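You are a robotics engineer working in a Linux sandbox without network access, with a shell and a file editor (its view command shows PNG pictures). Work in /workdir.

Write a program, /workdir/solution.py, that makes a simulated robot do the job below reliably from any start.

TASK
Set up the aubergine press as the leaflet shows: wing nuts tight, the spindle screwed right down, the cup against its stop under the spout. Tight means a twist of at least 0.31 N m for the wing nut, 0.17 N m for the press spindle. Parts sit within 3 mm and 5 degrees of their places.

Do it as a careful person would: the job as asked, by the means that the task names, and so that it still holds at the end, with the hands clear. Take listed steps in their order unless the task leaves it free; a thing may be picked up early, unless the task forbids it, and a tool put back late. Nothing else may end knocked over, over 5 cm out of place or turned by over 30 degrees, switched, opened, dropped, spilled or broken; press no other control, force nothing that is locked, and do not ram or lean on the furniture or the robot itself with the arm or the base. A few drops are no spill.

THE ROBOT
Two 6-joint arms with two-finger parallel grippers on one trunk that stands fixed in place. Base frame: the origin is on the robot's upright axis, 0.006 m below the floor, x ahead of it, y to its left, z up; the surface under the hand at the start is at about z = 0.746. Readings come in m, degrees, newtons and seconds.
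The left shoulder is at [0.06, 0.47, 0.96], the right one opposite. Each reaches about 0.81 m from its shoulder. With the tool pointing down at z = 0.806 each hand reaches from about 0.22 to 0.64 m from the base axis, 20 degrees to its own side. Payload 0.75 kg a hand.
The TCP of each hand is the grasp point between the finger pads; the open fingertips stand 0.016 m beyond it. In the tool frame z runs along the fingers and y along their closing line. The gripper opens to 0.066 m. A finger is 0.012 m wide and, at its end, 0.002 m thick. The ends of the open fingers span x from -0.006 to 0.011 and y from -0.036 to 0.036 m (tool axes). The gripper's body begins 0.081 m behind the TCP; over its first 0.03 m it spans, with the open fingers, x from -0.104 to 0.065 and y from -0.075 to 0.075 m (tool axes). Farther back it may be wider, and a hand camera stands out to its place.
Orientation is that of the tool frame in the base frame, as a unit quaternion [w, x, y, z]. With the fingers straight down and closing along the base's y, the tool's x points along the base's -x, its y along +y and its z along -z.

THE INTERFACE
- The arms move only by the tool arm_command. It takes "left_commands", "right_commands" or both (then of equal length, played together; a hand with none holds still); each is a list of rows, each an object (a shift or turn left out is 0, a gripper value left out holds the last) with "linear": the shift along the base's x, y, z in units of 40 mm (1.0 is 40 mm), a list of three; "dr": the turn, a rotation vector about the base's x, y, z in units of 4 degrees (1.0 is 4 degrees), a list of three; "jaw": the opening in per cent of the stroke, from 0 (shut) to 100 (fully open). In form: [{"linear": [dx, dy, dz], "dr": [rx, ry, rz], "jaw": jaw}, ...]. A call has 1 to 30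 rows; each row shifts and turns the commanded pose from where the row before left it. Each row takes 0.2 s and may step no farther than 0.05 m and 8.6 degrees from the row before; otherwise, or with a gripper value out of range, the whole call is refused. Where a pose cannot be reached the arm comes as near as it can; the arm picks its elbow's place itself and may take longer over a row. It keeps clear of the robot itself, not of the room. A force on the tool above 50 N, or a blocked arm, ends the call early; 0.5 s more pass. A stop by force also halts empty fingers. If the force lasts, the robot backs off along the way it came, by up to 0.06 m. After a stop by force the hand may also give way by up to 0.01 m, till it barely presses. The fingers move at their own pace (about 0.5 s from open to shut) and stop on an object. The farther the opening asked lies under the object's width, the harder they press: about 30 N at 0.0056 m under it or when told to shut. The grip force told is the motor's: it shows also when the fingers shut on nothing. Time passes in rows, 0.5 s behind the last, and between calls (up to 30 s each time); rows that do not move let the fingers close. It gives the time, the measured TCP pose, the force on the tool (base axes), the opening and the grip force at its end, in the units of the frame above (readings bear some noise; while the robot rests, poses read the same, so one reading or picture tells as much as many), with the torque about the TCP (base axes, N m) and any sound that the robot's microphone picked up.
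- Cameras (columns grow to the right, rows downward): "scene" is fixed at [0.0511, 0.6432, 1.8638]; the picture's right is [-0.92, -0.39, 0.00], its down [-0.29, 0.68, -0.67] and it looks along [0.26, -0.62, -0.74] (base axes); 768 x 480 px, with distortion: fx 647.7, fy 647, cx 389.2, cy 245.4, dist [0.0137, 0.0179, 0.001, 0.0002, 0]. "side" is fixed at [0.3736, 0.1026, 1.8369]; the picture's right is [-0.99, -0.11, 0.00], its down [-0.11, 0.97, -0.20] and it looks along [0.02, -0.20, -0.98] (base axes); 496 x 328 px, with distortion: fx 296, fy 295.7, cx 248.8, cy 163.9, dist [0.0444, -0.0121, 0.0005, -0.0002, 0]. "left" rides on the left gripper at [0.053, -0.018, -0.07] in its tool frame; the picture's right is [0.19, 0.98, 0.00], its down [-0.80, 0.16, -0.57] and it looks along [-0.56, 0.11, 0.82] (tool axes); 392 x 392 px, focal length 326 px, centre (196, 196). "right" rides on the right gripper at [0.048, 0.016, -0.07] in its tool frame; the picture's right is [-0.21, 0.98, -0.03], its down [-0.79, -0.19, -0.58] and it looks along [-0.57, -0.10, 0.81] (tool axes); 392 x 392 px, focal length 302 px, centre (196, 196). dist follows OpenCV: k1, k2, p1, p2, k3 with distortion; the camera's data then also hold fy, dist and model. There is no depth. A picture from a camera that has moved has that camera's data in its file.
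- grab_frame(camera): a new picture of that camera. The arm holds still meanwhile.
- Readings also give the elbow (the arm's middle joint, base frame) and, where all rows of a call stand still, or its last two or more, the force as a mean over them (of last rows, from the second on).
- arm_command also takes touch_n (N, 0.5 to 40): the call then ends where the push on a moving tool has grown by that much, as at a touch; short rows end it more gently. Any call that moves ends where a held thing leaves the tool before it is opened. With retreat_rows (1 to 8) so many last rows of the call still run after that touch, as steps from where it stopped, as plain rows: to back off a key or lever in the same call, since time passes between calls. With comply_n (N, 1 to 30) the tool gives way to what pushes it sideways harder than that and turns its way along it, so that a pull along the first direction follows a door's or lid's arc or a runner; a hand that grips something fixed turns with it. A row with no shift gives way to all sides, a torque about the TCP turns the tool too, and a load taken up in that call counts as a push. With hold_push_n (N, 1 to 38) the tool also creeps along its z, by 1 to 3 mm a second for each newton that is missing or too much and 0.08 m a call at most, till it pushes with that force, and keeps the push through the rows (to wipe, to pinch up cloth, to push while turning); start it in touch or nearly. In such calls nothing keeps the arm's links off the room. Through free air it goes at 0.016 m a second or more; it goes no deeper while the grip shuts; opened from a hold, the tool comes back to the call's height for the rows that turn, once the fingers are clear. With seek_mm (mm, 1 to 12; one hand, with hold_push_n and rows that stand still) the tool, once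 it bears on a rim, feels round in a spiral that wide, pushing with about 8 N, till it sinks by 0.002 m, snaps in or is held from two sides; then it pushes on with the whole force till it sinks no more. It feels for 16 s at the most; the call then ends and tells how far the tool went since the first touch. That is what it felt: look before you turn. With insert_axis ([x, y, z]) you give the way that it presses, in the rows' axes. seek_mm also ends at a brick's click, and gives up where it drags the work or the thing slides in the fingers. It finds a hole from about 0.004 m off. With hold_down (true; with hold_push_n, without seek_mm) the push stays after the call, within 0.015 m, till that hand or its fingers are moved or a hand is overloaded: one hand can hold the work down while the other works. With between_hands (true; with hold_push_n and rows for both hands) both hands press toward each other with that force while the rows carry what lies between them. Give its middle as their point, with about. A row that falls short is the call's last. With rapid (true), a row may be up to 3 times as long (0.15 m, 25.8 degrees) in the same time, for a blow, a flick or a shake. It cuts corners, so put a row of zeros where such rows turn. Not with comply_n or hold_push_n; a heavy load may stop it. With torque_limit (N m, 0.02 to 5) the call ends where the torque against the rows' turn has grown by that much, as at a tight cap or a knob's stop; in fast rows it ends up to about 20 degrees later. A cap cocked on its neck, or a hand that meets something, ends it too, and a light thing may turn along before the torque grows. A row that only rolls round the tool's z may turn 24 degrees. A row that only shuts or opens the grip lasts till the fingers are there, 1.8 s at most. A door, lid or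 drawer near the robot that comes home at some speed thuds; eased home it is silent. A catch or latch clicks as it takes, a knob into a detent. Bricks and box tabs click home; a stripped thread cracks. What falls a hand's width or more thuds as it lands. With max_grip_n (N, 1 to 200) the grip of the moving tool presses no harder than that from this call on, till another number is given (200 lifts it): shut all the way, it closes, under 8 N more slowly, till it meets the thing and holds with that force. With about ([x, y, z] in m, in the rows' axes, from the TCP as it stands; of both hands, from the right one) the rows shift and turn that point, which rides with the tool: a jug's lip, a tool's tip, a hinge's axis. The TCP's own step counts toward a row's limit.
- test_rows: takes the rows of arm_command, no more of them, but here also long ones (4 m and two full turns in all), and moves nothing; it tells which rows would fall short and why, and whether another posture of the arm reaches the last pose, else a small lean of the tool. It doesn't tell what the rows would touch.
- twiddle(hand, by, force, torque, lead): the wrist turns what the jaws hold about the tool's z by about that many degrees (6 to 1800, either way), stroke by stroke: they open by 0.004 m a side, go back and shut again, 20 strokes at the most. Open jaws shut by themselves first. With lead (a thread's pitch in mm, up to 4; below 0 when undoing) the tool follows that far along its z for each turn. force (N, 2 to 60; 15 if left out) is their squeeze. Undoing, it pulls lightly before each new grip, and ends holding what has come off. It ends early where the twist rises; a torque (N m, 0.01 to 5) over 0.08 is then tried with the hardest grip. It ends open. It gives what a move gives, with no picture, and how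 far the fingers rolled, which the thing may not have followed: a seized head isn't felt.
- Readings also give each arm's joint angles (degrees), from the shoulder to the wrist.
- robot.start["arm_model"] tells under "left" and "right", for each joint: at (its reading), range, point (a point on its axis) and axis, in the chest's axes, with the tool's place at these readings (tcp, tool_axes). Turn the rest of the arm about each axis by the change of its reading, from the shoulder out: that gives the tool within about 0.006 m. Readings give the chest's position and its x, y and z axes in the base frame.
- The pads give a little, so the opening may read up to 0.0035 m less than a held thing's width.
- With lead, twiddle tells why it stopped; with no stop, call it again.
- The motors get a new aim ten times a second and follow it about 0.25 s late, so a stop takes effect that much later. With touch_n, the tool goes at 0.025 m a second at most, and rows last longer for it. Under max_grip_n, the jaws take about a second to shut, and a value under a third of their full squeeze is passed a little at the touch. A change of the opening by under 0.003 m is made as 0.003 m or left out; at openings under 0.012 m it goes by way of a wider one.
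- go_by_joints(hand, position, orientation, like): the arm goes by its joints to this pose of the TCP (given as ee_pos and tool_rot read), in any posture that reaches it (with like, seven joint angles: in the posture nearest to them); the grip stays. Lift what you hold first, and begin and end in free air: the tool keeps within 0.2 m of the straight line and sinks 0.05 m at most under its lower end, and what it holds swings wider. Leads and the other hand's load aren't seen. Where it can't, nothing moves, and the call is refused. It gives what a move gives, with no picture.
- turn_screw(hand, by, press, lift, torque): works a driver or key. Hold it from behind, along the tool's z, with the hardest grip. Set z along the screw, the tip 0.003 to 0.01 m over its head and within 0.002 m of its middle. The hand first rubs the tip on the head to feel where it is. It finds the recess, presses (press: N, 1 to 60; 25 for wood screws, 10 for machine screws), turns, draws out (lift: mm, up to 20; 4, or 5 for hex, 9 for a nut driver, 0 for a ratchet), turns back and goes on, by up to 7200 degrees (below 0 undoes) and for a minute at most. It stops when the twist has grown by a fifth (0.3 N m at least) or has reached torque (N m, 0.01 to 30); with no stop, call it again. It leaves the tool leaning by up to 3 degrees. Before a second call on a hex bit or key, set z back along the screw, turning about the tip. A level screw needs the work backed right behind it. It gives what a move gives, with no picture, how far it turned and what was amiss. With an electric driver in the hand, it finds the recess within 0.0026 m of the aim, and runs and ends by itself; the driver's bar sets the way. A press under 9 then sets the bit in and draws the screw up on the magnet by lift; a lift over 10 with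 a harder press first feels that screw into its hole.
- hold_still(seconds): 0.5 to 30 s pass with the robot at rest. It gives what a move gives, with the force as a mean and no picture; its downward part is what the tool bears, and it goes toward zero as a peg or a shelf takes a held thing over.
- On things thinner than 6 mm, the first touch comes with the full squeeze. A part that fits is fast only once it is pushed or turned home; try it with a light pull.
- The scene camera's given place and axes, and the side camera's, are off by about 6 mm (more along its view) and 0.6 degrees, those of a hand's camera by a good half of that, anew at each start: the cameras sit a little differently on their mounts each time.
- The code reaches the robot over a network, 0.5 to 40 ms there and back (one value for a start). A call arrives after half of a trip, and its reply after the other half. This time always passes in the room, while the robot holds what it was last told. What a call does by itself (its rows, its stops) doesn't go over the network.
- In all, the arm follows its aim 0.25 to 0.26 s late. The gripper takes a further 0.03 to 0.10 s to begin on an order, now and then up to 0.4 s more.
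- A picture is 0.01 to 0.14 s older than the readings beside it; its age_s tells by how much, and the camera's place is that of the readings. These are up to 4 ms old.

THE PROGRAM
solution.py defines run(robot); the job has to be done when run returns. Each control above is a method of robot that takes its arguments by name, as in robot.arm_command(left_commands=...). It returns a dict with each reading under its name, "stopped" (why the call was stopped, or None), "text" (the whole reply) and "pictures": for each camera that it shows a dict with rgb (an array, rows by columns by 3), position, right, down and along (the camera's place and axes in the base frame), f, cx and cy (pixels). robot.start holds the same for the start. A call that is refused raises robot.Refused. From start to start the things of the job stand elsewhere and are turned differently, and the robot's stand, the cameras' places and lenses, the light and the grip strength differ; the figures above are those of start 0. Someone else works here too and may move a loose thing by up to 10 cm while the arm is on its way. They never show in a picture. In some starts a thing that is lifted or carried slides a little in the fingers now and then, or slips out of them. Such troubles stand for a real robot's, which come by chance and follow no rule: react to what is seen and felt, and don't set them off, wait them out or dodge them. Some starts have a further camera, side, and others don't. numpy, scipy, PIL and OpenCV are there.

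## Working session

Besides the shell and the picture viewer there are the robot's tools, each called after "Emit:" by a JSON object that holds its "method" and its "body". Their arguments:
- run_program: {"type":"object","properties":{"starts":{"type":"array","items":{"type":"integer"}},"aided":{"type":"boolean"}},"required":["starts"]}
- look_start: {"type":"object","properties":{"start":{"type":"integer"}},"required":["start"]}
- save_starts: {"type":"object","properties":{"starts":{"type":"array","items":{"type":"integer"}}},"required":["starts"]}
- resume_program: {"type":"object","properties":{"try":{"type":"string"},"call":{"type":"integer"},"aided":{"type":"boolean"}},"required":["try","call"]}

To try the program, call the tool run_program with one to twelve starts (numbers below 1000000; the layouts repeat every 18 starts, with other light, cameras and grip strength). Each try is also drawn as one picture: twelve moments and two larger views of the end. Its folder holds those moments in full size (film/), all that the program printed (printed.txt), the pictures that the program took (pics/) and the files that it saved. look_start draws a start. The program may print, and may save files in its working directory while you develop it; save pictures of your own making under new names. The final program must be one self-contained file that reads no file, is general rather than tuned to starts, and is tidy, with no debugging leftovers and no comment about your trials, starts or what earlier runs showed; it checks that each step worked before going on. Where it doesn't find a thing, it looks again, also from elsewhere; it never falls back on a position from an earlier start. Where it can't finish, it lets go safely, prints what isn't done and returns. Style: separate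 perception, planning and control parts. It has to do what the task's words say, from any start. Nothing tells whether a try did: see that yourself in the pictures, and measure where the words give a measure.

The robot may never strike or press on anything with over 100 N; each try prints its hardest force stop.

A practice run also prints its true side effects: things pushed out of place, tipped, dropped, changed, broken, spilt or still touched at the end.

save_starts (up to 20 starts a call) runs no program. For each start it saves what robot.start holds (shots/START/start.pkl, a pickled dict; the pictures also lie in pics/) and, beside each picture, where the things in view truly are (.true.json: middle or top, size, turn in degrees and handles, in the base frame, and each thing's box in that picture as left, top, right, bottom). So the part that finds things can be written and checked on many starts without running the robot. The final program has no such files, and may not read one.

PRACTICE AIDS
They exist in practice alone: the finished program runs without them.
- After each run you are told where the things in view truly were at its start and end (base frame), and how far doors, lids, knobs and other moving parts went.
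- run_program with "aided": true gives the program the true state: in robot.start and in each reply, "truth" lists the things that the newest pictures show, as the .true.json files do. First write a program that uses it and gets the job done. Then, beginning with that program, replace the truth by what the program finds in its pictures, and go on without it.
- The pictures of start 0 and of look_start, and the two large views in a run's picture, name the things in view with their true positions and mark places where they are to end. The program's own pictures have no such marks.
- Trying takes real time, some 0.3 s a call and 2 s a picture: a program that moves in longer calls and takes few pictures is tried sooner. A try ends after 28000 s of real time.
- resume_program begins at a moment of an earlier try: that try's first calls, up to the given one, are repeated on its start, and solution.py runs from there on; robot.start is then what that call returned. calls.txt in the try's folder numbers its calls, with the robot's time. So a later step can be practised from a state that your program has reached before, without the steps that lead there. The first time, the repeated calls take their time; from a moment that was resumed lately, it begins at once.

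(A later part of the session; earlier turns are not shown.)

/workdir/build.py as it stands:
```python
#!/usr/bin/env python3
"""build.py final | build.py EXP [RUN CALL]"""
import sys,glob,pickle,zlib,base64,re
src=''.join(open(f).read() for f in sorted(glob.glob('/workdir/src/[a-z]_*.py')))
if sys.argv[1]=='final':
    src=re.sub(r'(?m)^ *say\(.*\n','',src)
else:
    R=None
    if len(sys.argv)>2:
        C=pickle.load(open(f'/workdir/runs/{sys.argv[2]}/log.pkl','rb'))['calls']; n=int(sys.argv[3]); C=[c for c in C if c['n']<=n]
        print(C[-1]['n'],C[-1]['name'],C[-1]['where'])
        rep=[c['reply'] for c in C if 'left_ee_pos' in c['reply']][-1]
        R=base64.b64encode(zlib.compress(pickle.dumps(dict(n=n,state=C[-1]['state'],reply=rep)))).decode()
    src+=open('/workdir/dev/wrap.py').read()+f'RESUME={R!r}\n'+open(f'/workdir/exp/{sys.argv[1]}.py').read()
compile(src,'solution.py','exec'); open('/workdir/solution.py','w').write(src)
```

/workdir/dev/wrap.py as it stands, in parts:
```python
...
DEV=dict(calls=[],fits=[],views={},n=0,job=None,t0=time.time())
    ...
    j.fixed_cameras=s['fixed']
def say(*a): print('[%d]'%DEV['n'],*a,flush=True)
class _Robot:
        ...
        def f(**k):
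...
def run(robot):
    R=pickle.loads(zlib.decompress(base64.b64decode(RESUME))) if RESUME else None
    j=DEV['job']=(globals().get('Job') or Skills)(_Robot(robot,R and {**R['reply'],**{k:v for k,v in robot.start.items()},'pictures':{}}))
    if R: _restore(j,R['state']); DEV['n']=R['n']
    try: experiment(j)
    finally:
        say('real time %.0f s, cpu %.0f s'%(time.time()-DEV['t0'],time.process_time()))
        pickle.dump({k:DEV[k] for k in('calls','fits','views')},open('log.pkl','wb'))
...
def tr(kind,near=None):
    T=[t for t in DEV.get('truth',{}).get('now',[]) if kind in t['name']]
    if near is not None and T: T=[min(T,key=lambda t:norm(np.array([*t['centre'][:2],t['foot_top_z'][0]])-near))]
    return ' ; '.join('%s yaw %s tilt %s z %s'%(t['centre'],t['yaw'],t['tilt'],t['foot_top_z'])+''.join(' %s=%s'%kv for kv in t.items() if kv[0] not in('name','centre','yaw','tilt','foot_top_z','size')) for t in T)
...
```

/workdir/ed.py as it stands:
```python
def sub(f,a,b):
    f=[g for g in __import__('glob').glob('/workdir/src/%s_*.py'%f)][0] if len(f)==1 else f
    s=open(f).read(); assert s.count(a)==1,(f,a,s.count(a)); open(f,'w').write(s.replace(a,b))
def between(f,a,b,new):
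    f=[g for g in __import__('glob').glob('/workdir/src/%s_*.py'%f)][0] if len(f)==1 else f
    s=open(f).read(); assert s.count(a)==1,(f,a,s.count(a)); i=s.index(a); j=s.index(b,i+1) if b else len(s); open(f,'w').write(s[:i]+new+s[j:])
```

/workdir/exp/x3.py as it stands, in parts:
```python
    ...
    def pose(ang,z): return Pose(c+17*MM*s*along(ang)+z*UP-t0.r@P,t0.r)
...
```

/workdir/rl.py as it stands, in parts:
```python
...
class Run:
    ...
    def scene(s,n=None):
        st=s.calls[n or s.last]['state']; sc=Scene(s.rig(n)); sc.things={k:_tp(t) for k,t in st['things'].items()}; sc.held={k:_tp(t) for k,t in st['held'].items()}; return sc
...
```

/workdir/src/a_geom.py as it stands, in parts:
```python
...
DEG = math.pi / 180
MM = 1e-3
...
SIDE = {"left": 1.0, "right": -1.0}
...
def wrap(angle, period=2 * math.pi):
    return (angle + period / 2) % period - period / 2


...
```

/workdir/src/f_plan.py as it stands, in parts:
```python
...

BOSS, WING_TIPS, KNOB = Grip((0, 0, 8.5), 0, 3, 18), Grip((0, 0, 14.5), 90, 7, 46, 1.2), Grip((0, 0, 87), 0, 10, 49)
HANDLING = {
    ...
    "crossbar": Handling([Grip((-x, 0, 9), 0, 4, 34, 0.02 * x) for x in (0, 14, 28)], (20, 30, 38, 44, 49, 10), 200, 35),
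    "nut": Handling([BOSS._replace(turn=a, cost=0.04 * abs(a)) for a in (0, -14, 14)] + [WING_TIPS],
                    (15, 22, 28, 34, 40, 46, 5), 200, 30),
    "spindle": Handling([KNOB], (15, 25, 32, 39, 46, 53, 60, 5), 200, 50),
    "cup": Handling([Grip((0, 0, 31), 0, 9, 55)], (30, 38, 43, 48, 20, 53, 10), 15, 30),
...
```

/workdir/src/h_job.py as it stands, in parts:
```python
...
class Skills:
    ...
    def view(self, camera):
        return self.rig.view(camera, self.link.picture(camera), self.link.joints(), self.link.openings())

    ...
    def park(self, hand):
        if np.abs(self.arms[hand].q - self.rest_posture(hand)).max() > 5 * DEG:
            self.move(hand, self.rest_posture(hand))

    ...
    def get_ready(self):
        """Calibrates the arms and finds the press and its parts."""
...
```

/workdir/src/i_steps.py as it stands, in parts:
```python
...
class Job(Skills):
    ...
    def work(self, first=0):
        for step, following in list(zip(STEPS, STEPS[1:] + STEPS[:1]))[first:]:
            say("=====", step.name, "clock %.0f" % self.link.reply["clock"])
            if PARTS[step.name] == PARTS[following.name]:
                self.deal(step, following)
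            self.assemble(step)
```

```bash
cd /workdir && python3 - <<'E'
from ed import *
sub('f','''[BOSS._replace(turn=a, cost=0.04 * abs(a)) for a in (0, -14, 14)] + [WING_TIPS],
''','''[BOSS._replace(turn=a, cost=0.04 * abs(a)) for a in (0, -14, 14)]
                    + [WING_TIPS._replace(turn=90 + a, cost=1.2 + 0.1 * abs(a)) for a in (0, -8, 8)],
''')
sub('f','7, 46, 1.2)','7, 46)')
E
cat > exp/all.py <<'E'
def experiment(j):
    j.get_ready()
    for n,t in j.scene.things.items(): say(n,t.pose.p/MM,'%.1f %.3f'%(t.pose.yaw/DEG,t.scale))
    j.work()
    for h in SIDE: j.park(h)
    j.view('scene'); say(tr(''))
E
python3 - <<'E'
from ed import *
sub('dev/wrap.py',"def say(*a): print('[%d]'%DEV['n'],*a,flush=True)","_LOG=open('say.txt','w')\ndef say(*a): print('[%d]'%DEV['n'],*a,flush=True,file=_LOG)")
sub('dev/wrap.py',"    try: experiment(j)\n","    try: experiment(j)\n    except Exception as e: say(traceback.format_exc()); print('FAILED',DEV['n'],repr(e),'>'.join(f.name for f in traceback.extract_tb(e.__traceback__)[2:]))\n")
E
python3 build.py all
```

```text
(no output)
```

Emit:
{"method": "run_program", "body": {"starts": [0,2,3,4,5,7,9,10,13,15], "aided": true}}

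```text
start 0: the program ran to its end; ended at 710 s after 335 calls; force stops 0; side effects: press nut is still touched; picture: runs/013_start0/film.png
truly, at the start (base frame, m): press basket middle [0.42, 0.106, 0.787], turned -104.0 degrees; wooden plunger middle [0.544, 0.041, 0.769], turned -104.0 degrees; spacer tube middle [0.493, -0.374, 0.858], turned -11.0 degrees; spacer tube middle [0.516, -0.437, 0.858], turned 5.0 degrees; crossbar middle [0.285, -0.41, 0.756], turned -109.0 degrees; drip cup middle [0.663, 0.167, 0.767], turned -133.0 degrees; wing nut middle [0.497, 0.165, 0.758], turned -104.0 degrees; wing nut middle [0.646, 0.079, 0.758], turned -132.0 degrees; press spindle middle [0.585, -0.49, 0.8], turned -133.0 degrees
truly, at the end (base frame, m): press basket middle [0.533, -0.169, 0.86], turned -156.0 degrees; wooden plunger middle [0.533, -0.169, 0.895], turned -137.0 degrees; spacer tube middle [0.551, -0.08, 0.841], turned 71.0 degrees; spacer tube middle [0.516, -0.258, 0.841], turned 22.0 degrees; crossbar middle [0.533, -0.169, 0.929], turned 79.0 degrees; drip cup middle [0.665, 0.168, 0.767], turned -133.0 degrees; wing nut middle [0.497, 0.165, 0.758], turned -104.0 degrees; wing nut middle [0.291, -0.06, 0.758], turned 140.0 degrees; press spindle middle [0.585, -0.49, 0.8], turned -133.0 degrees; peg block middle [0.542, -0.447, 0.774], turned -46.0 degrees
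FAILED 335 AttributeError("'Planner' object has no attribute 'room_to_turn'") work>assemble>bring>insert>engage

start 2: the program ran to its end; ended at 897 s after 437 calls; force stops 0; side effects: press nut is still touched; picture: runs/013_start2/film.png
truly, at the start (base frame, m): press basket middle [0.447, 0.251, 0.782], turned -106.0 degrees; wooden plunger middle [0.553, 0.268, 0.765], turned -73.0 degrees; spacer tube middle [0.591, -0.214, 0.853], turned 52.0 degrees; spacer tube middle [0.579, -0.283, 0.853], turned -96.0 degrees; crossbar middle [0.357, -0.278, 0.751], turned -111.0 degrees; drip cup middle [0.67, 0.247, 0.762], turned -57.0 degrees; wing nut middle [0.428, 0.354, 0.753], turned -96.0 degrees; wing nut middle [0.528, 0.385, 0.753], turned -51.0 degrees; press spindle middle [0.569, -0.331, 0.795], turned -172.0 degrees
truly, at the end (base frame, m): press basket middle [0.578, 0.018, 0.855], turned -174.0 degrees; wooden plunger middle [0.578, 0.017, 0.89], turned -132.0 degrees; spacer tube middle [0.582, -0.072, 0.837], turned 62.0 degrees; spacer tube middle [0.576, 0.109, 0.837], turned -33.0 degrees; crossbar middle [0.578, 0.017, 0.924], turned -88.0 degrees; drip cup middle [0.67, 0.247, 0.762], turned -57.0 degrees; wing nut middle [0.575, 0.109, 0.949], turned -56.0 degrees; wing nut middle [0.528, 0.385, 0.753], turned -51.0 degrees; press spindle middle [0.569, -0.331, 0.795], turned -172.0 degrees; press leaflet middle [0.859, -0.09, 0.87], turned -85.0 degrees; peg block middle [0.587, -0.273, 0.769], turned -107.0 degrees
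FAILED 437 AttributeError("'Planner' object has no attribute 'room_to_turn'") work>assemble>bring>insert>engage

start 3: the program ran to its end; ended at 732 s after 346 calls; force stops 0; side effects: press nut is still touched; picture: runs/013_start3/film.png
truly, at the start (base frame, m): press basket middle [0.425, 0.126, 0.773], turned -99.0 degrees; wooden plunger middle [0.556, 0.109, 0.756], turned -90.0 degrees; spacer tube middle [0.541, -0.276, 0.844], turned 108.0 degrees; spacer tube middle [0.549, -0.353, 0.844], turned 123.0 degrees; crossbar middle [0.331, -0.251, 0.742], turned -83.0 degrees; drip cup middle [0.682, 0.294, 0.753], turned -100.0 degrees; wing nut middle [0.59, 0.233, 0.744], turned -103.0 degrees; wing nut middle [0.476, 0.308, 0.744], turned -123.0 degrees; press spindle middle [0.558, -0.405, 0.786], turned 75.0 degrees
truly, at the end (base frame, m): press basket middle [0.556, -0.081, 0.846], turned -157.0 degrees; wooden plunger middle [0.554, -0.08, 0.881], turned -147.0 degrees; spacer tube middle [0.544, -0.17, 0.828], turned 40.0 degrees; spacer tube middle [0.567, 0.01, 0.828], turned 24.0 degrees; crossbar middle [0.556, -0.08, 0.915], turned -97.0 degrees; drip cup middle [0.682, 0.294, 0.753], turned -100.0 degrees; wing nut middle [0.59, 0.233, 0.744], turned -103.0 degrees; wing nut middle [0.567, 0.009, 0.94], turned 142.0 degrees; press spindle middle [0.558, -0.405, 0.786], turned 75.0 degrees; press leaflet middle [0.862, -0.012, 0.865], turned -95.0 degrees; peg block middle [0.557, -0.344, 0.76], turned -89.0 degrees
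FAILED 346 AttributeError("'Planner' object has no attribute 'room_to_turn'") work>assemble>bring>insert>engage

start 4: the program ran to its end; ended at 174 s after 74 calls; force stops 1, the hardest at 50 N; side effects: press basket is still touched; picture: runs/013_start4/film.png
truly, at the start (base frame, m): press basket middle [0.452, 0.128, 0.782], turned -129.0 degrees; wooden plunger middle [0.673, 0.119, 0.765], turned -112.0 degrees; spacer tube middle [0.623, -0.339, 0.852], turned 167.0 degrees; spacer tube middle [0.606, -0.385, 0.852], turned 152.0 degrees; crossbar middle [0.416, -0.405, 0.751], turned -81.0 degrees; drip cup middle [0.72, 0.218, 0.762], turned -99.0 degrees; wing nut middle [0.48, 0.241, 0.753], turned -101.0 degrees; wing nut middle [0.574, 0.221, 0.753], turned -95.0 degrees; press spindle middle [0.604, -0.487, 0.795], turned -155.0 degrees
truly, at the end (base frame, m): press basket middle [0.443, 0.111, 0.783], turned -130.0 degrees; wooden plunger middle [0.673, 0.119, 0.765], turned -112.0 degrees; spacer tube middle [0.623, -0.339, 0.852], turned 167.0 degrees; spacer tube middle [0.606, -0.385, 0.852], turned 152.0 degrees; crossbar middle [0.416, -0.405, 0.751], turned -81.0 degrees; drip cup middle [0.72, 0.218, 0.762], turned -99.0 degrees; wing nut middle [0.48, 0.241, 0.753], turned -101.0 degrees; wing nut middle [0.574, 0.221, 0.753], turned -95.0 degrees; press spindle middle [0.604, -0.487, 0.795], turned -155.0 degrees
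FAILED 74 Halted('the right arm was stopped: stopped in row 6 (right hand): the force on the tool passed its limit at 50 N (the readings are from after the stop); the commanded pose is now the measured one') work>assemble>bring>insert>move>travel>follow>send

start 5: the program ran to its end; ended at 811 s after 397 calls; force stops 0; side effects: press nut is still touched; picture: runs/013_start5/film.png
truly, at the start (base frame, m): press basket middle [0.474, 0.186, 0.787], turned -65.0 degrees; wooden plunger middle [0.655, 0.185, 0.77], turned -62.0 degrees; spacer tube middle [0.572, -0.28, 0.858], turned -155.0 degrees; spacer tube middle [0.544, -0.331, 0.858], turned 28.0 degrees; crossbar middle [0.336, -0.294, 0.756], turned -81.0 degrees; drip cup middle [0.71, 0.32, 0.767], turned -113.0 degrees; wing nut middle [0.601, 0.371, 0.758], turned -87.0 degrees; wing nut middle [0.527, 0.32, 0.758], turned -106.0 degrees; press spindle middle [0.541, -0.409, 0.8], turned -80.0 degrees; peg block middle [0.561, -0.352, 0.774], turned -110.0 degrees
truly, at the end (base frame, m): press basket middle [0.551, -0.036, 0.86], turned -129.0 degrees; wooden plunger middle [0.552, -0.038, 0.895], turned -46.0 degrees; spacer tube middle [0.545, -0.126, 0.842], turned -137.0 degrees; spacer tube middle [0.558, 0.055, 0.842], turned 93.0 degrees; crossbar middle [0.551, -0.035, 0.929], turned -94.0 degrees; drip cup middle [0.71, 0.32, 0.767], turned -113.0 degrees; wing nut middle [0.558, 0.055, 0.954], turned -44.0 degrees; wing nut middle [0.527, 0.32, 0.758], turned -106.0 degrees; press spindle middle [0.541, -0.409, 0.8], turned -80.0 degrees; press leaflet middle [0.847, 0.028, 0.877], turned -108.0 degrees
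FAILED 397 AttributeError("'Planner' object has no attribute 'room_to_turn'") work>assemble>bring>insert>engage

start 7: the program ran to its end; ended at 833 s after 394 calls; force stops 0; side effects: none; picture: runs/013_start7/film.png
truly, at the start (base frame, m): press basket middle [0.477, 0.168, 0.78], turned -95.0 degrees; wooden plunger middle [0.692, 0.196, 0.764], turned -136.0 degrees; spacer tube middle [0.604, -0.284, 0.845], turned -152.0 degrees; spacer tube middle [0.584, -0.33, 0.845], turned -114.0 degrees; crossbar middle [0.404, -0.312, 0.751], turned -105.0 degrees; drip cup middle [0.591, 0.082, 0.762], turned -86.0 degrees; wing nut middle [0.467, 0.257, 0.754], turned -140.0 degrees; wing nut middle [0.616, 0.209, 0.754], turned -113.0 degrees; press spindle middle [0.563, -0.411, 0.792], turned 61.0 degrees; peg block middle [0.584, -0.36, 0.768], turned -112.0 degrees
truly, at the end (base frame, m): press basket middle [0.549, -0.094, 0.847], turned -144.0 degrees; wooden plunger middle [0.55, -0.094, 0.879], turned 172.0 degrees; spacer tube middle [0.533, -0.177, 0.83], turned 156.0 degrees; spacer tube middle [0.566, -0.014, 0.83], turned 27.0 degrees; crossbar middle [0.404, -0.312, 0.751], turned -105.0 degrees; drip cup middle [0.591, 0.082, 0.762], turned -86.0 degrees; wing nut middle [0.467, 0.257, 0.754], turned -140.0 degrees; wing nut middle [0.616, 0.209, 0.754], turned -113.0 degrees; press spindle middle [0.563, -0.411, 0.792], turned 61.0 degrees
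FAILED 394 Trouble('the second tube is not to be found') work>assemble>in_place>find

start 9: the program ran to its end; ended at 189 s after 83 calls; force stops 1, the hardest at 50 N; side effects: press basket is still touched; picture: runs/013_start9/film.png
truly, at the start (base frame, m): press basket middle [0.527, 0.127, 0.785], turned -65.0 degrees; wooden plunger middle [0.66, 0.046, 0.769], turned -95.0 degrees; spacer tube middle [0.576, -0.331, 0.854], turned 102.0 degrees; spacer tube middle [0.571, -0.363, 0.854], turned -37.0 degrees; crossbar middle [0.374, -0.39, 0.755], turned -80.0 degrees; drip cup middle [0.703, 0.176, 0.766], turned -60.0 degrees; wing nut middle [0.452, 0.176, 0.757], turned -51.0 degrees; wing nut middle [0.427, 0.131, 0.757], turned -135.0 degrees; press spindle middle [0.526, -0.45, 0.798], turned 128.0 degrees
truly, at the end (base frame, m): press basket middle [0.498, 0.046, 0.788], turned -75.0 degrees; wooden plunger middle [0.66, 0.046, 0.769], turned -95.0 degrees; spacer tube middle [0.576, -0.331, 0.854], turned 102.0 degrees; spacer tube middle [0.571, -0.363, 0.854], turned -37.0 degrees; crossbar middle [0.374, -0.39, 0.755], turned -80.0 degrees; drip cup middle [0.703, 0.176, 0.766], turned -60.0 degrees; wing nut middle [0.452, 0.176, 0.757], turned -51.0 degrees; wing nut middle [0.427, 0.131, 0.757], turned -135.0 degrees; press spindle middle [0.526, -0.45, 0.798], turned 128.0 degrees; press leaflet middle [0.809, -0.19, 0.872], turned -103.0 degrees; peg block middle [0.556, -0.4, 0.773], turned -121.0 degrees
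FAILED 83 Halted('the left arm was stopped: stopped in row 7 (left hand): the force on the tool passed its limit at 50 N (the readings are from after the stop); the commanded pose is now the measured one') work>assemble>bring>insert>move>travel>follow>send

start 10: the program ran to its end; ended at 638 s after 301 calls; force stops 0; side effects: none; picture: runs/013_start10/film.png
truly, at the start (base frame, m): press basket middle [0.449, 0.197, 0.775], turned -118.0 degrees; wooden plunger middle [0.621, 0.241, 0.759], turned -88.0 degrees; spacer tube middle [0.552, -0.235, 0.841], turned 58.0 degrees; spacer tube middle [0.577, -0.254, 0.841], turned -81.0 degrees; crossbar middle [0.442, -0.301, 0.746], turned -97.0 degrees; drip cup middle [0.715, 0.271, 0.756], turned -59.0 degrees; wing nut middle [0.428, 0.324, 0.748], turned -102.0 degrees; wing nut middle [0.643, 0.345, 0.748], turned -124.0 degrees; press spindle middle [0.613, -0.331, 0.787], turned 9.0 degrees
truly, at the end (base frame, m): press basket middle [0.58, -0.005, 0.843], turned -156.0 degrees; wooden plunger middle [0.581, -0.006, 0.876], turned -59.0 degrees; spacer tube middle [0.58, 0.08, 0.826], turned -172.0 degrees; spacer tube middle [0.576, -0.089, 0.826], turned -61.0 degrees; crossbar middle [0.442, -0.301, 0.746], turned -97.0 degrees; drip cup middle [0.715, 0.271, 0.756], turned -59.0 degrees; wing nut middle [0.428, 0.324, 0.748], turned -102.0 degrees; wing nut middle [0.643, 0.345, 0.748], turned -124.0 degrees; press spindle middle [0.613, -0.331, 0.787], turned 9.0 degrees; peg block middle [0.591, -0.279, 0.763], turned -67.0 degrees; press leaflet middle [0.855, -0.109, 0.873], turned -104.0 degrees
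FAILED 301 Trouble('no hand can carry the crossbar from where it lies') work>assemble>bring

start 13: the program ran to its end; ended at 790 s after 374 calls; force stops 0; side effects: press nut is still touched; picture: runs/013_start13/film.png
truly, at the start (base frame, m): press basket middle [0.422, 0.184, 0.788], turned -102.0 degrees; wooden plunger middle [0.553, 0.226, 0.771], turned -109.0 degrees; spacer tube middle [0.572, -0.237, 0.855], turned 151.0 degrees; spacer tube middle [0.567, -0.302, 0.855], turned 74.0 degrees; crossbar middle [0.379, -0.224, 0.758], turned -76.0 degrees; drip cup middle [0.644, 0.364, 0.768], turned -45.0 degrees; wing nut middle [0.436, 0.278, 0.76], turned -97.0 degrees; wing nut middle [0.492, 0.292, 0.76], turned -106.0 degrees; press spindle middle [0.614, -0.368, 0.8], turned 13.0 degrees
truly, at the end (base frame, m): press basket middle [0.552, -0.032, 0.857], turned -178.0 degrees; wooden plunger middle [0.553, -0.033, 0.891], turned -174.0 degrees; spacer tube middle [0.559, 0.055, 0.84], turned -174.0 degrees; spacer tube middle [0.544, -0.118, 0.84], turned 99.0 degrees; crossbar middle [0.551, -0.031, 0.924], turned 85.0 degrees; drip cup middle [0.644, 0.364, 0.768], turned -45.0 degrees; wing nut middle [0.436, 0.278, 0.76], turned -97.0 degrees; wing nut middle [0.558, 0.056, 0.947], turned -36.0 degrees; press spindle middle [0.614, -0.368, 0.8], turned 12.0 degrees; press leaflet middle [0.88, -0.125, 0.884], turned -97.0 degrees; peg block middle [0.588, -0.316, 0.775], turned -64.0 degrees
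FAILED 374 AttributeError("'Planner' object has no attribute 'room_to_turn'") work>assemble>bring>insert>engage

start 15: the program ran to its end; ended at 792 s after 374 calls; force stops 0; side effects: press nut is still touched; picture: runs/013_start15/film.png
truly, at the start (base frame, m): press basket middle [0.39, 0.061, 0.774], turned -88.0 degrees; wooden plunger middle [0.657, 0.092, 0.757], turned -68.0 degrees; spacer tube middle [0.583, -0.295, 0.842], turned -116.0 degrees; spacer tube middle [0.607, -0.326, 0.842], turned -108.0 degrees; crossbar middle [0.45, -0.332, 0.744], turned -141.0 degrees; drip cup middle [0.538, 0.186, 0.755], turned -128.0 degrees; wing nut middle [0.453, 0.208, 0.746], turned -70.0 degrees; wing nut middle [0.643, 0.224, 0.746], turned -72.0 degrees; press spindle middle [0.619, -0.415, 0.786], turned 82.0 degrees; peg block middle [0.61, -0.357, 0.761], turned -82.0 degrees
truly, at the end (base frame, m): press basket middle [0.566, -0.077, 0.844], turned -103.0 degrees; wooden plunger middle [0.566, -0.077, 0.877], turned -104.0 degrees; spacer tube middle [0.576, 0.009, 0.826], turned -86.0 degrees; spacer tube middle [0.555, -0.163, 0.826], turned -25.0 degrees; crossbar middle [0.566, -0.077, 0.91], turned -97.0 degrees; drip cup middle [0.538, 0.186, 0.755], turned -128.0 degrees; wing nut middle [0.453, 0.208, 0.746], turned -70.0 degrees; wing nut middle [0.575, 0.01, 0.934], turned -18.0 degrees; press spindle middle [0.619, -0.415, 0.786], turned 82.0 degrees; press leaflet middle [0.862, -0.02, 0.874], turned -107.0 degrees; peg block middle [0.61, -0.357, 0.761], turned -82.0 degrees
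FAILED 374 AttributeError("'Planner' object has no attribute 'room_to_turn'") work>assemble>bring>insert>engage
```

```bash
cd /workdir && ls && wc -l src/*.py && cat src/f_plan.py
```

```text
build.py
dev
ed.py
exp
lib.py
mont.py
pics
plot.py
rl.py
runs
shots
solution.py
src
start0
tmp
  179 src/a_geom.py
  191 src/b_shapes.py
  279 src/c_calib.py
  233 src/d_vision.py
   75 src/e_scene.py
  320 src/f_plan.py
  177 src/g_control.py
  289 src/h_job.py
   96 src/i_steps.py
   93 src/kin.py
 1932 total


# ======================================================================================
# Planning
# ======================================================================================

Grip = namedtuple("Grip", "point turn pad width cost", defaults=(0.0,))
Grip.__doc__ = """A way to hold a thing (mm, degrees): its point between the pads, the tool's heading from its x axis,
how far that point lies behind the fingertips, and its width there."""
Handling = namedtuple("Handling", "grips leans force lift")
Handling.__doc__ = """How a kind of thing is carried: the tool's leans, best first, the squeeze (N), the lift (mm)."""
Thread = namedtuple("Thread", "holds pitch travel snug tight")
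Thread.__doc__ = """How a thing is screwed: grips with their play (degrees), pitch and way (mm), and the twists, as the
wrist reads them with its own friction, at which it bears and at which it is tight (N m)."""
Place = namedtuple("Place", "poses entry sweep", defaults=(0.0,))
Place.__doc__ = """One end of a carry: poses that will do, the offset of the way in, a turn to leave room for."""
Hold = namedtuple("Hold", "cost hand grip tool")
Hold.__doc__ = """A grip by one hand at one lean; tool is the tool's pose in the thing's frame."""
Leg = namedtuple("Leg", "cost hold start goal")
Leg.__doc__ = """One carry, with the thing's pose at each end."""
Stance = namedtuple("Stance", "cost hand lean low high")
Stance.__doc__ = """The tool's lean, and the headings between which it swings to screw a thing."""

BOSS, WING_TIPS, KNOB = Grip((0, 0, 8.5), 0, 3, 18), Grip((0, 0, 14.5), 90, 7, 46), Grip((0, 0, 87), 0, 10, 49)
HANDLING = {
    "basket": Handling([Grip((0, y, 72), 0, 9, 4) for y in (47.4, -47.4)], (10, 20, 30, 38, 45), 200, 35),
    "plunger": Handling([Grip((0, 0, 37), 0, 7, 30)], (25, 35, 42, 46, 50, 54, 12, 0), 200, 30),
    "tube": Handling([Grip((0, 0, 140), 0, 12, 20)], (50, 60, 40, 70, 30, 78, 20), 200, 45),
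    "crossbar": Handling([Grip((-x, 0, 9), 0, 4, 34, 0.02 * x) for x in (0, 14, 28)], (20, 30, 38, 44, 49, 10), 200, 35),
    "nut": Handling([BOSS._replace(turn=a, cost=0.04 * abs(a)) for a in (0, -14, 14)]
                    + [WING_TIPS._replace(turn=90 + a, cost=1.2 + 0.1 * abs(a)) for a in (0, -8, 8)],
                    (15, 22, 28, 34, 40, 46, 5), 200, 30),
    "spindle": Handling([KNOB], (15, 25, 32, 39, 46, 53, 60, 5), 200, 50),
    "cup": Handling([Grip((0, 0, 31), 0, 9, 55)], (30, 38, 43, 48, 20, 53, 10), 15, 30),
}
THREADS = {"nut": Thread(((BOSS, 14), (WING_TIPS, 6)), 1.2, 8, 0.3, 0.56),
           "spindle": Thread(((KNOB, 6),), 2.0, 22, 0.27, 0.42)}
JOINT_LOW = np.radians([-167, -96, 30, -167, 15, -167])
JOINT_HIGH = np.radians([167, 67, 165, 167, 119, 167])
JOINT_RAMP = np.radians([15, 8, 25, 15, 20, 15])
PAD_MIDDLE, FINGERTIP = 3.0, 16.0
HOVER = 14 * MM
RELAY_COST = 1.5


def finger_probes():
    """Points on the skin of a finger whose pad is at y = 0."""
    zs, sections = (-80, -55, -35, 16), np.array([(-24, 31, 6, 26), (-24, 31, 5.5, 26), (-19, 25, 3.5, 22), (-3, 9, 0, 2)])
    points = []
    for z in (*range(-80, -24, 8), *range(-24, 17, 5)):
        x0, x1, y0, y1 = (np.interp(z, zs, values) for values in sections.T)
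        points += [(x, y, z) for x in np.linspace(x0, x1, 2 + int((x1 - x0) / 9)) for y in (y0, y1)]
        points += [(x, (y0 + y1) / 2, z) for x in (x0, x1)]
    return np.array(points) * MM


FINGER_PROBES = finger_probes()
BODY_BALLS = np.array([(1, y, -92, 24) for y in range(-60, 61, 15)] + [(-2, 0, z, 36) for z in (-125, -150, -175)]
                      + [(-84, 0, -118, 36), (-52, 0, -122, 28)]) * MM


def strain(q, give=0.15):
    """How near a posture is to full stretch, a straight wrist or a joint's end; infinite if too near."""
    slack = np.minimum(np.minimum(q - JOINT_LOW, JOINT_HIGH - q) / JOINT_RAMP, 1)
    return math.inf if slack.min() < -give else float(((1 - slack) ** 2 - 10 * np.minimum(slack, 0)).sum())


def spun(pose, step_deg):
    """The pose turned about its own axis in steps all the way round."""
    return [pose @ Pose(r=rot_z(a * DEG)) for a in range(0, 360, step_deg)]


def approach(grasp):
    """The tool's poses on the way to a grasp: where it takes a last look, above the grasp, and the grasp."""
    above = grasp.shifted(0.028 * UP)
    return [above.shifted(-0.04 * grasp.r[:, 2]).turned(0.15 * np.cross(UP, grasp.r[:, 2])), above, grasp]


def alike(thing):
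    """The poses in which the thing would look just as it does."""
    return spun(thing.pose, SYMMETRY.get(thing.kind, 10))


def grip_pose(grip, scale, lean):
    """The tool's pose in the thing's frame."""
    axes = tool_axes(grip.turn * DEG, lean)
    return Pose((np.multiply(grip.point, scale) - axes @ [PAD_MIDDLE, 0, FINGERTIP - grip.pad]) * MM, axes)


def opening_for(grip):
    return min((grip.width + 20) * MM, JAW_STROKE)


def holds(thing):
    handling = HANDLING[thing.kind]
    return [Hold(0.08 * rank + grip.cost, hand, grip, grip_pose(grip, thing.scale, lean * DEG))
            for hand in SIDE for rank, lean in enumerate(handling.leans) for grip in handling.grips]


def best_leg(thing, takes, puts):
    """The cheapest carry, given each hold's best (cost, pose) at its two ends."""
    legs = [Leg(hold.cost + take[0] + 1.5 * put[0], hold, take[1], put[1])
            for hold, take, put in zip(holds(thing), takes, puts) if take and put]
    return min(legs, key=lambda leg: leg.cost, default=Leg(math.inf, None, None, None))


def screwing_pose(thing, grip, lean, heading):
    return Pose(thing.pose.p, rot_z(heading - grip.turn * DEG)) @ grip_pose(grip, thing.scale, lean)


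def next_stroke(thing, stance):
    """The heading, and the grip, at which the longest clockwise stroke begins."""
    period, options = SYMMETRY[thing.kind] * DEG, []
    cramped = stance.high - stance.low < period / len(THREADS[thing.kind].holds)
    for grip, play in THREADS[thing.kind].holds:
        last = stance.high + play * DEG
        square = last - (last - thing.pose.yaw - grip.turn * DEG) % period
        options.append((min(square + cramped * play * DEG, stance.high), grip))
    return max(options)


def cheapest(options, extra_cost):
    """The option (cost, ...) that is cheapest once a dear extra cost is added, or None."""
    best = None
    for option in sorted((o for o in options if o[0] < math.inf), key=lambda o: o[0]):
        if best and option[0] >= best[0]:
            break
        cost = option[0] + extra_cost(*option[1:])
        if cost < (best[0] if best else math.inf):
            best = (cost, *option[1:])
    return best


def crowding(clearance, least, ample):
    return math.inf if clearance < least else 2 * max(0.0, (ample - clearance) / (ample - least)) ** 2


class Planner:
    """Chooses grips, viewpoints and free routes. It moves nothing."""

    def __init__(self, rig, scene):
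        self.rig, self.scene = rig, scene
        self.arms = {}

    def note_arms(self, joints, openings):
        self.arms = {hand: (joints[hand], openings[hand]) for hand in SIDE}

    def obstacles(self, hand=None, without=None):
        """The things about, and with a hand named, the other arm and its load."""
        things = self.scene.others(without) + [Thing("trunk", Pose())]
        if hand:
            (q, opening), load = self.arms[OTHER[hand]], self.scene.held.get(OTHER[hand])
            things += self.rig.bodies(OTHER[hand], q, opening)
            things += [load.at(self.rig.tool(OTHER[hand], q) @ load.pose)] if load else []
        return things

    def balls(self, hand, qs, opening, load):
        """Middles (posture x ball x 3) and radii of balls that cover the arm and its load."""
        finger, camera = FINGER_PROBES + [0, opening / 2, 0], self.rig.mount(hand) @ [0, 0, -13 * MM]
        points = np.vstack([finger, finger * [1, -1, 1]] + ([load.surface()] if load else []))
        balls = np.vstack([np.pad(points, ((0, 0), (0, 1))), BODY_BALLS, [*camera, 14 * MM],
                           [32 * MM, camera[1], -84 * MM, 10 * MM]])
        middles = []
        for q in qs:
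            hinges, tool = self.rig.limbs(hand, q)
            middles.append(np.vstack([tool @ balls[:, :3], np.linspace(hinges[1], hinges[2], 8)]))
        return np.array(middles), np.concatenate([balls[:, 3], np.full(8, 40 * MM)])

    def clearance(self, hand, qs, opening, obstacles, load=None, finger_bonus=0.0):
        """For each posture the least distance to the obstacles and the table, up to 5 cm."""
        middles, radii = self.balls(hand, qs, opening, load)
        radii = np.broadcast_to(np.where(radii, radii, -finger_bonus), middles.shape[:2])
        gaps = np.minimum(middles[..., 2] - np.minimum(radii, 9 * radii) - self.rig.table, 0.05)
        for thing in obstacles:
            near = thing.bounds_distance(middles) - radii < gaps.min(1, keepdims=True)
            if near.any():
                gaps[near] = np.minimum(gaps[near], thing.distance(middles[near]) - radii[near])
        return gaps.min(1)

    def blend(self, hand, a, b):
        """Postures from a to b; a load tilts no more than it must. None if the arm can't follow them."""
        shares = np.linspace(0, 1, 3 + int(np.abs((b - a) * [1, 1, 0.7, 0.4, 0.4, 0.4]).max() / (1.2 * DEG)))
        qs = a + np.outer(shares, b - a)
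        if hand in self.scene.held:
            ups = [self.rig.tool(hand, q).r[2] for q in (a, b)]
            for i, share in enumerate(shares):
                hinges, tool = self.rig.limbs(hand, qs[i])
                righting = np.cross(tool.r @ unit(ups[0] + share * (ups[1] - ups[0])), UP)
                qs[i] = self.rig.joints(hand, tool.turned(righting, hinges[2]))
            if np.abs(np.diff(qs, axis=0)).max() > 15 * DEG or max(strain(q, 0.35) for q in qs) == math.inf:
                return None
        return qs

    def retreats(self, hand, q):
        """The posture itself, and some with the tool higher and nearer to the shoulder."""
        tool = self.rig.tool(hand, q)
        inward = unit(level(shoulder(hand) - tool.p))
        qs = [self.rig.joints(hand, tool.shifted(up * UP + back * inward))
              for up in (0.0, 0.04, 0.1, 0.18, 0.28) for back in (0.0, 0.05, 0.12, 0.22) if up or back]
        return [q] + [v for v in qs if strain(v) < math.inf]

    def route(self, hand, goal):
        """Finely spaced postures that lead the arm, with what it holds, to the goal posture."""
        (start, opening), load = self.arms[hand], self.scene.held.get(hand)
        obstacles, known = self.obstacles(hand), {}
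        ends = np.array([self.rig.tool(hand, q).p for q in (start, goal)])
        end_gaps = self.clearance(hand, [start, goal], opening, obstacles, load)

        def stretch(a, b, margin):
            key = a.tobytes() + b.tobytes()
            if key not in known:
                qs, least = self.blend(hand, a, b), -1.0
                if qs is not None:
                    places = np.array([self.rig.tool(hand, q).p for q in qs])
                    gaps = self.clearance(hand, qs, opening, obstacles, load)
                    excused = (end_gaps - 2 * MM + 0.12 * norm(places[:, None] - ends)).min(1)
                    least = gaps[gaps < excused].min(initial=1.0)
                known[key] = qs, least
            return known[key][0] if known[key][1] > margin else None

        ways = [[start, a, b, goal] for a in self.retreats(hand, start) for b in self.retreats(hand, goal)]
        ways.sort(key=lambda way: np.abs(np.diff(way, axis=0)[:, :3]).max(1).sum())
        for margin in (0.035, 0.02, 0.008):
            for way in ways:
                if all(stretch(way[i], way[i + 1], margin) is not None for i in (0, 2, 1)):
                    return np.vstack([stretch(a, b, margin) for a, b in zip(way, way[1:])])
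        raise Trouble(f"the {hand} arm has no free route")

    def lookout(self, hand, points, distance, eyes=(), screens=()):
        """A posture from which the hand's camera sees the points well, and not as the eyes before did."""
        middle, obstacles, options = points.mean(0), self.obstacles(hand) + list(screens), []
        for turn, lean, far in itertools.product(range(-90, 91, 15), range(-25, 56, 16), (1, 1.3, 1.7, 2.2)):
            axes = tool_axes(bearing(middle - shoulder(hand)) + turn * DEG, lean * DEG)
            camera = Pose(r=axes) @ self.rig.mount(hand)
            ray = camera.r @ unit([0, -0.17, 1])
            q = self.rig.joints(hand, Pose(middle - far * distance * ray - camera.p, axes))
            sameness = sum(4 * max(0.0, 1 - norm(np.cross(ray, unit(middle - eye))) / 0.75) for eye in eyes)
            cost = strain(q) + 1.5 * far + sameness + 0.3 * np.abs(q - self.arms[hand][0]).max()
            options.append((cost, q, middle - far * distance * ray))

        def hindrance(q, eye):
            cost = crowding(self.clearance(hand, [q], JAW_STROKE, obstacles)[0], 0.028, 0.045)
            if cost < math.inf:
                lifted = points + 3 * MM * unit(eye - points)
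                cost += 6 * np.any([thing.hides(eye, lifted) for thing in obstacles], axis=0).mean()
            return cost

        best = cheapest(options, hindrance)
        if best is None:
            raise Trouble(f"the {hand} camera can't be brought into view")
        return best[1]

    def tightness(self, hand, qs, opening, obstacles):
        return crowding(self.clearance(hand, qs, opening, obstacles, finger_bonus=3 * MM).min(), 3 * MM, 13 * MM)

    def best_end(self, name, hold, place):
        """The cheapest (cost, pose) among the poses at one end of a carry with this hold, or None."""
        options = []
        for pose in place.poses:
            tool = pose @ hold.tool
            if tool.r[2, 2] < 0 and strain(self.rig.joints(hold.hand, tool)) < math.inf:
                tools = [tool.shifted(t * place.entry) for t in (1, 0.6, 0.3)] + approach(tool)
                tools += [tool.turned(t * place.sweep * UP, pose.p) for t in (0.5, 1) if place.sweep]
                qs = np.array([self.rig.joints(hold.hand, t) for t in tools])
                cost = max(map(strain, qs)) + 0.05 * np.ptp(qs, axis=0).max() ** 4 + 0.05 * qs[0, 5] ** 2
                options.append((cost, pose, qs))
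        obstacles = self.obstacles(without=name)
        return cheapest(options, lambda pose, qs: self.tightness(hold.hand, qs, opening_for(hold.grip), obstacles))

    def ends(self, name, place):
        return [self.best_end(name, hold, place) for hold in holds(self.scene.things[name])]

    def spare_places(self, name, thing):
        """Free places on the table where both hands reach, the roomiest first."""
        obstacles, places = self.obstacles(without=name), []
        spots = np.array(list(itertools.product(np.arange(0.25, 0.46, 0.02), np.arange(-0.14, 0.15, 0.02),
                                                [self.rig.table])))
        for yaw in range(0, 180, 20) if SYMMETRY.get(thing.kind) == 180 else [0]:
            points = spots[:, None] + thing.at(Pose(r=rot_z(yaw * DEG))).surface()[::3]
            room = np.min([obstacle.distance(points).min(1) for obstacle in obstacles], axis=0)
            for side in (-0.05, 0.05):
                best = np.argmax(np.minimum(room, 0.07) - 0.25 * norm(spots[:, :2] - [0.3, side]))
                if room[best] > 0.02:
                    places.append((room[best], Place(alike(thing.at(Pose(spots[best], rot_z(yaw * DEG)))), HOVER * UP)))
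        return [place for _, place in sorted(places, key=lambda item: -item[0])]

    def carry(self, name, place):
        """The whole cost, the next carry toward the place, and the spare place where that ends, if the thing has to
        change hands or be taken anew."""
        thing = self.scene.things[name]
        takes, puts = self.ends(name, Place(alike(thing), HANDLING[thing.kind].lift * MM * UP)), self.ends(name, place)
        direct = best_leg(thing, takes, puts)
        options = [(direct.cost, direct, None)]
        if direct.cost > RELAY_COST and thing.kind != "spindle":
            for spare in self.spare_places(name, thing):
                between = self.ends(name, spare)
                first = best_leg(thing, takes, between)
                options.append((first.cost + best_leg(thing, between, puts).cost + RELAY_COST, first, spare))
        return min(options, key=lambda option: option[0])

    def stance(self, name):
        """The stance with the longest easy strokes, from where the thing sits to the end of its thread."""
        thing, options = self.scene.things[name], []
        thread = THREADS[thing.kind]
        for hand, lean in itertools.product(SIDE, np.radians(np.arange(12, 62, 3))):
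            headings = bearing(thing.pose.p - shoulder(hand)) + np.radians(np.arange(-99, 100, 3))
            tools = [screwing_pose(thing, thread.holds[0][0], lean, heading) for heading in headings]
            qs = np.array([[self.rig.joints(hand, tool.shifted(-sunk * MM * UP)) for tool in tools]
                           for sunk in (0, thread.travel)])
            strains = np.apply_along_axis(strain, 2, qs).max(0)
            for steps in (21, 24, 28, 32, 42):
                for first in range(len(headings) - steps):
                    span = slice(first, first + steps + 1)
                    cost = strains[span].max() + 1.5 * lean + 150 / min(steps, 32 if thing.kind == "nut" else 42)
                    options.append((cost, hand, lean, headings[first], headings[first + steps], qs[0, span][::3]))
        obstacles = self.obstacles(without=name)
        best = cheapest(options, lambda hand, *rest: self.tightness(hand, rest[-1], JAW_STROKE, obstacles) / 4)
        if best is None:
            raise Trouble(f"no hand can turn the {name}")
        return Stance(*best[:-1])
```

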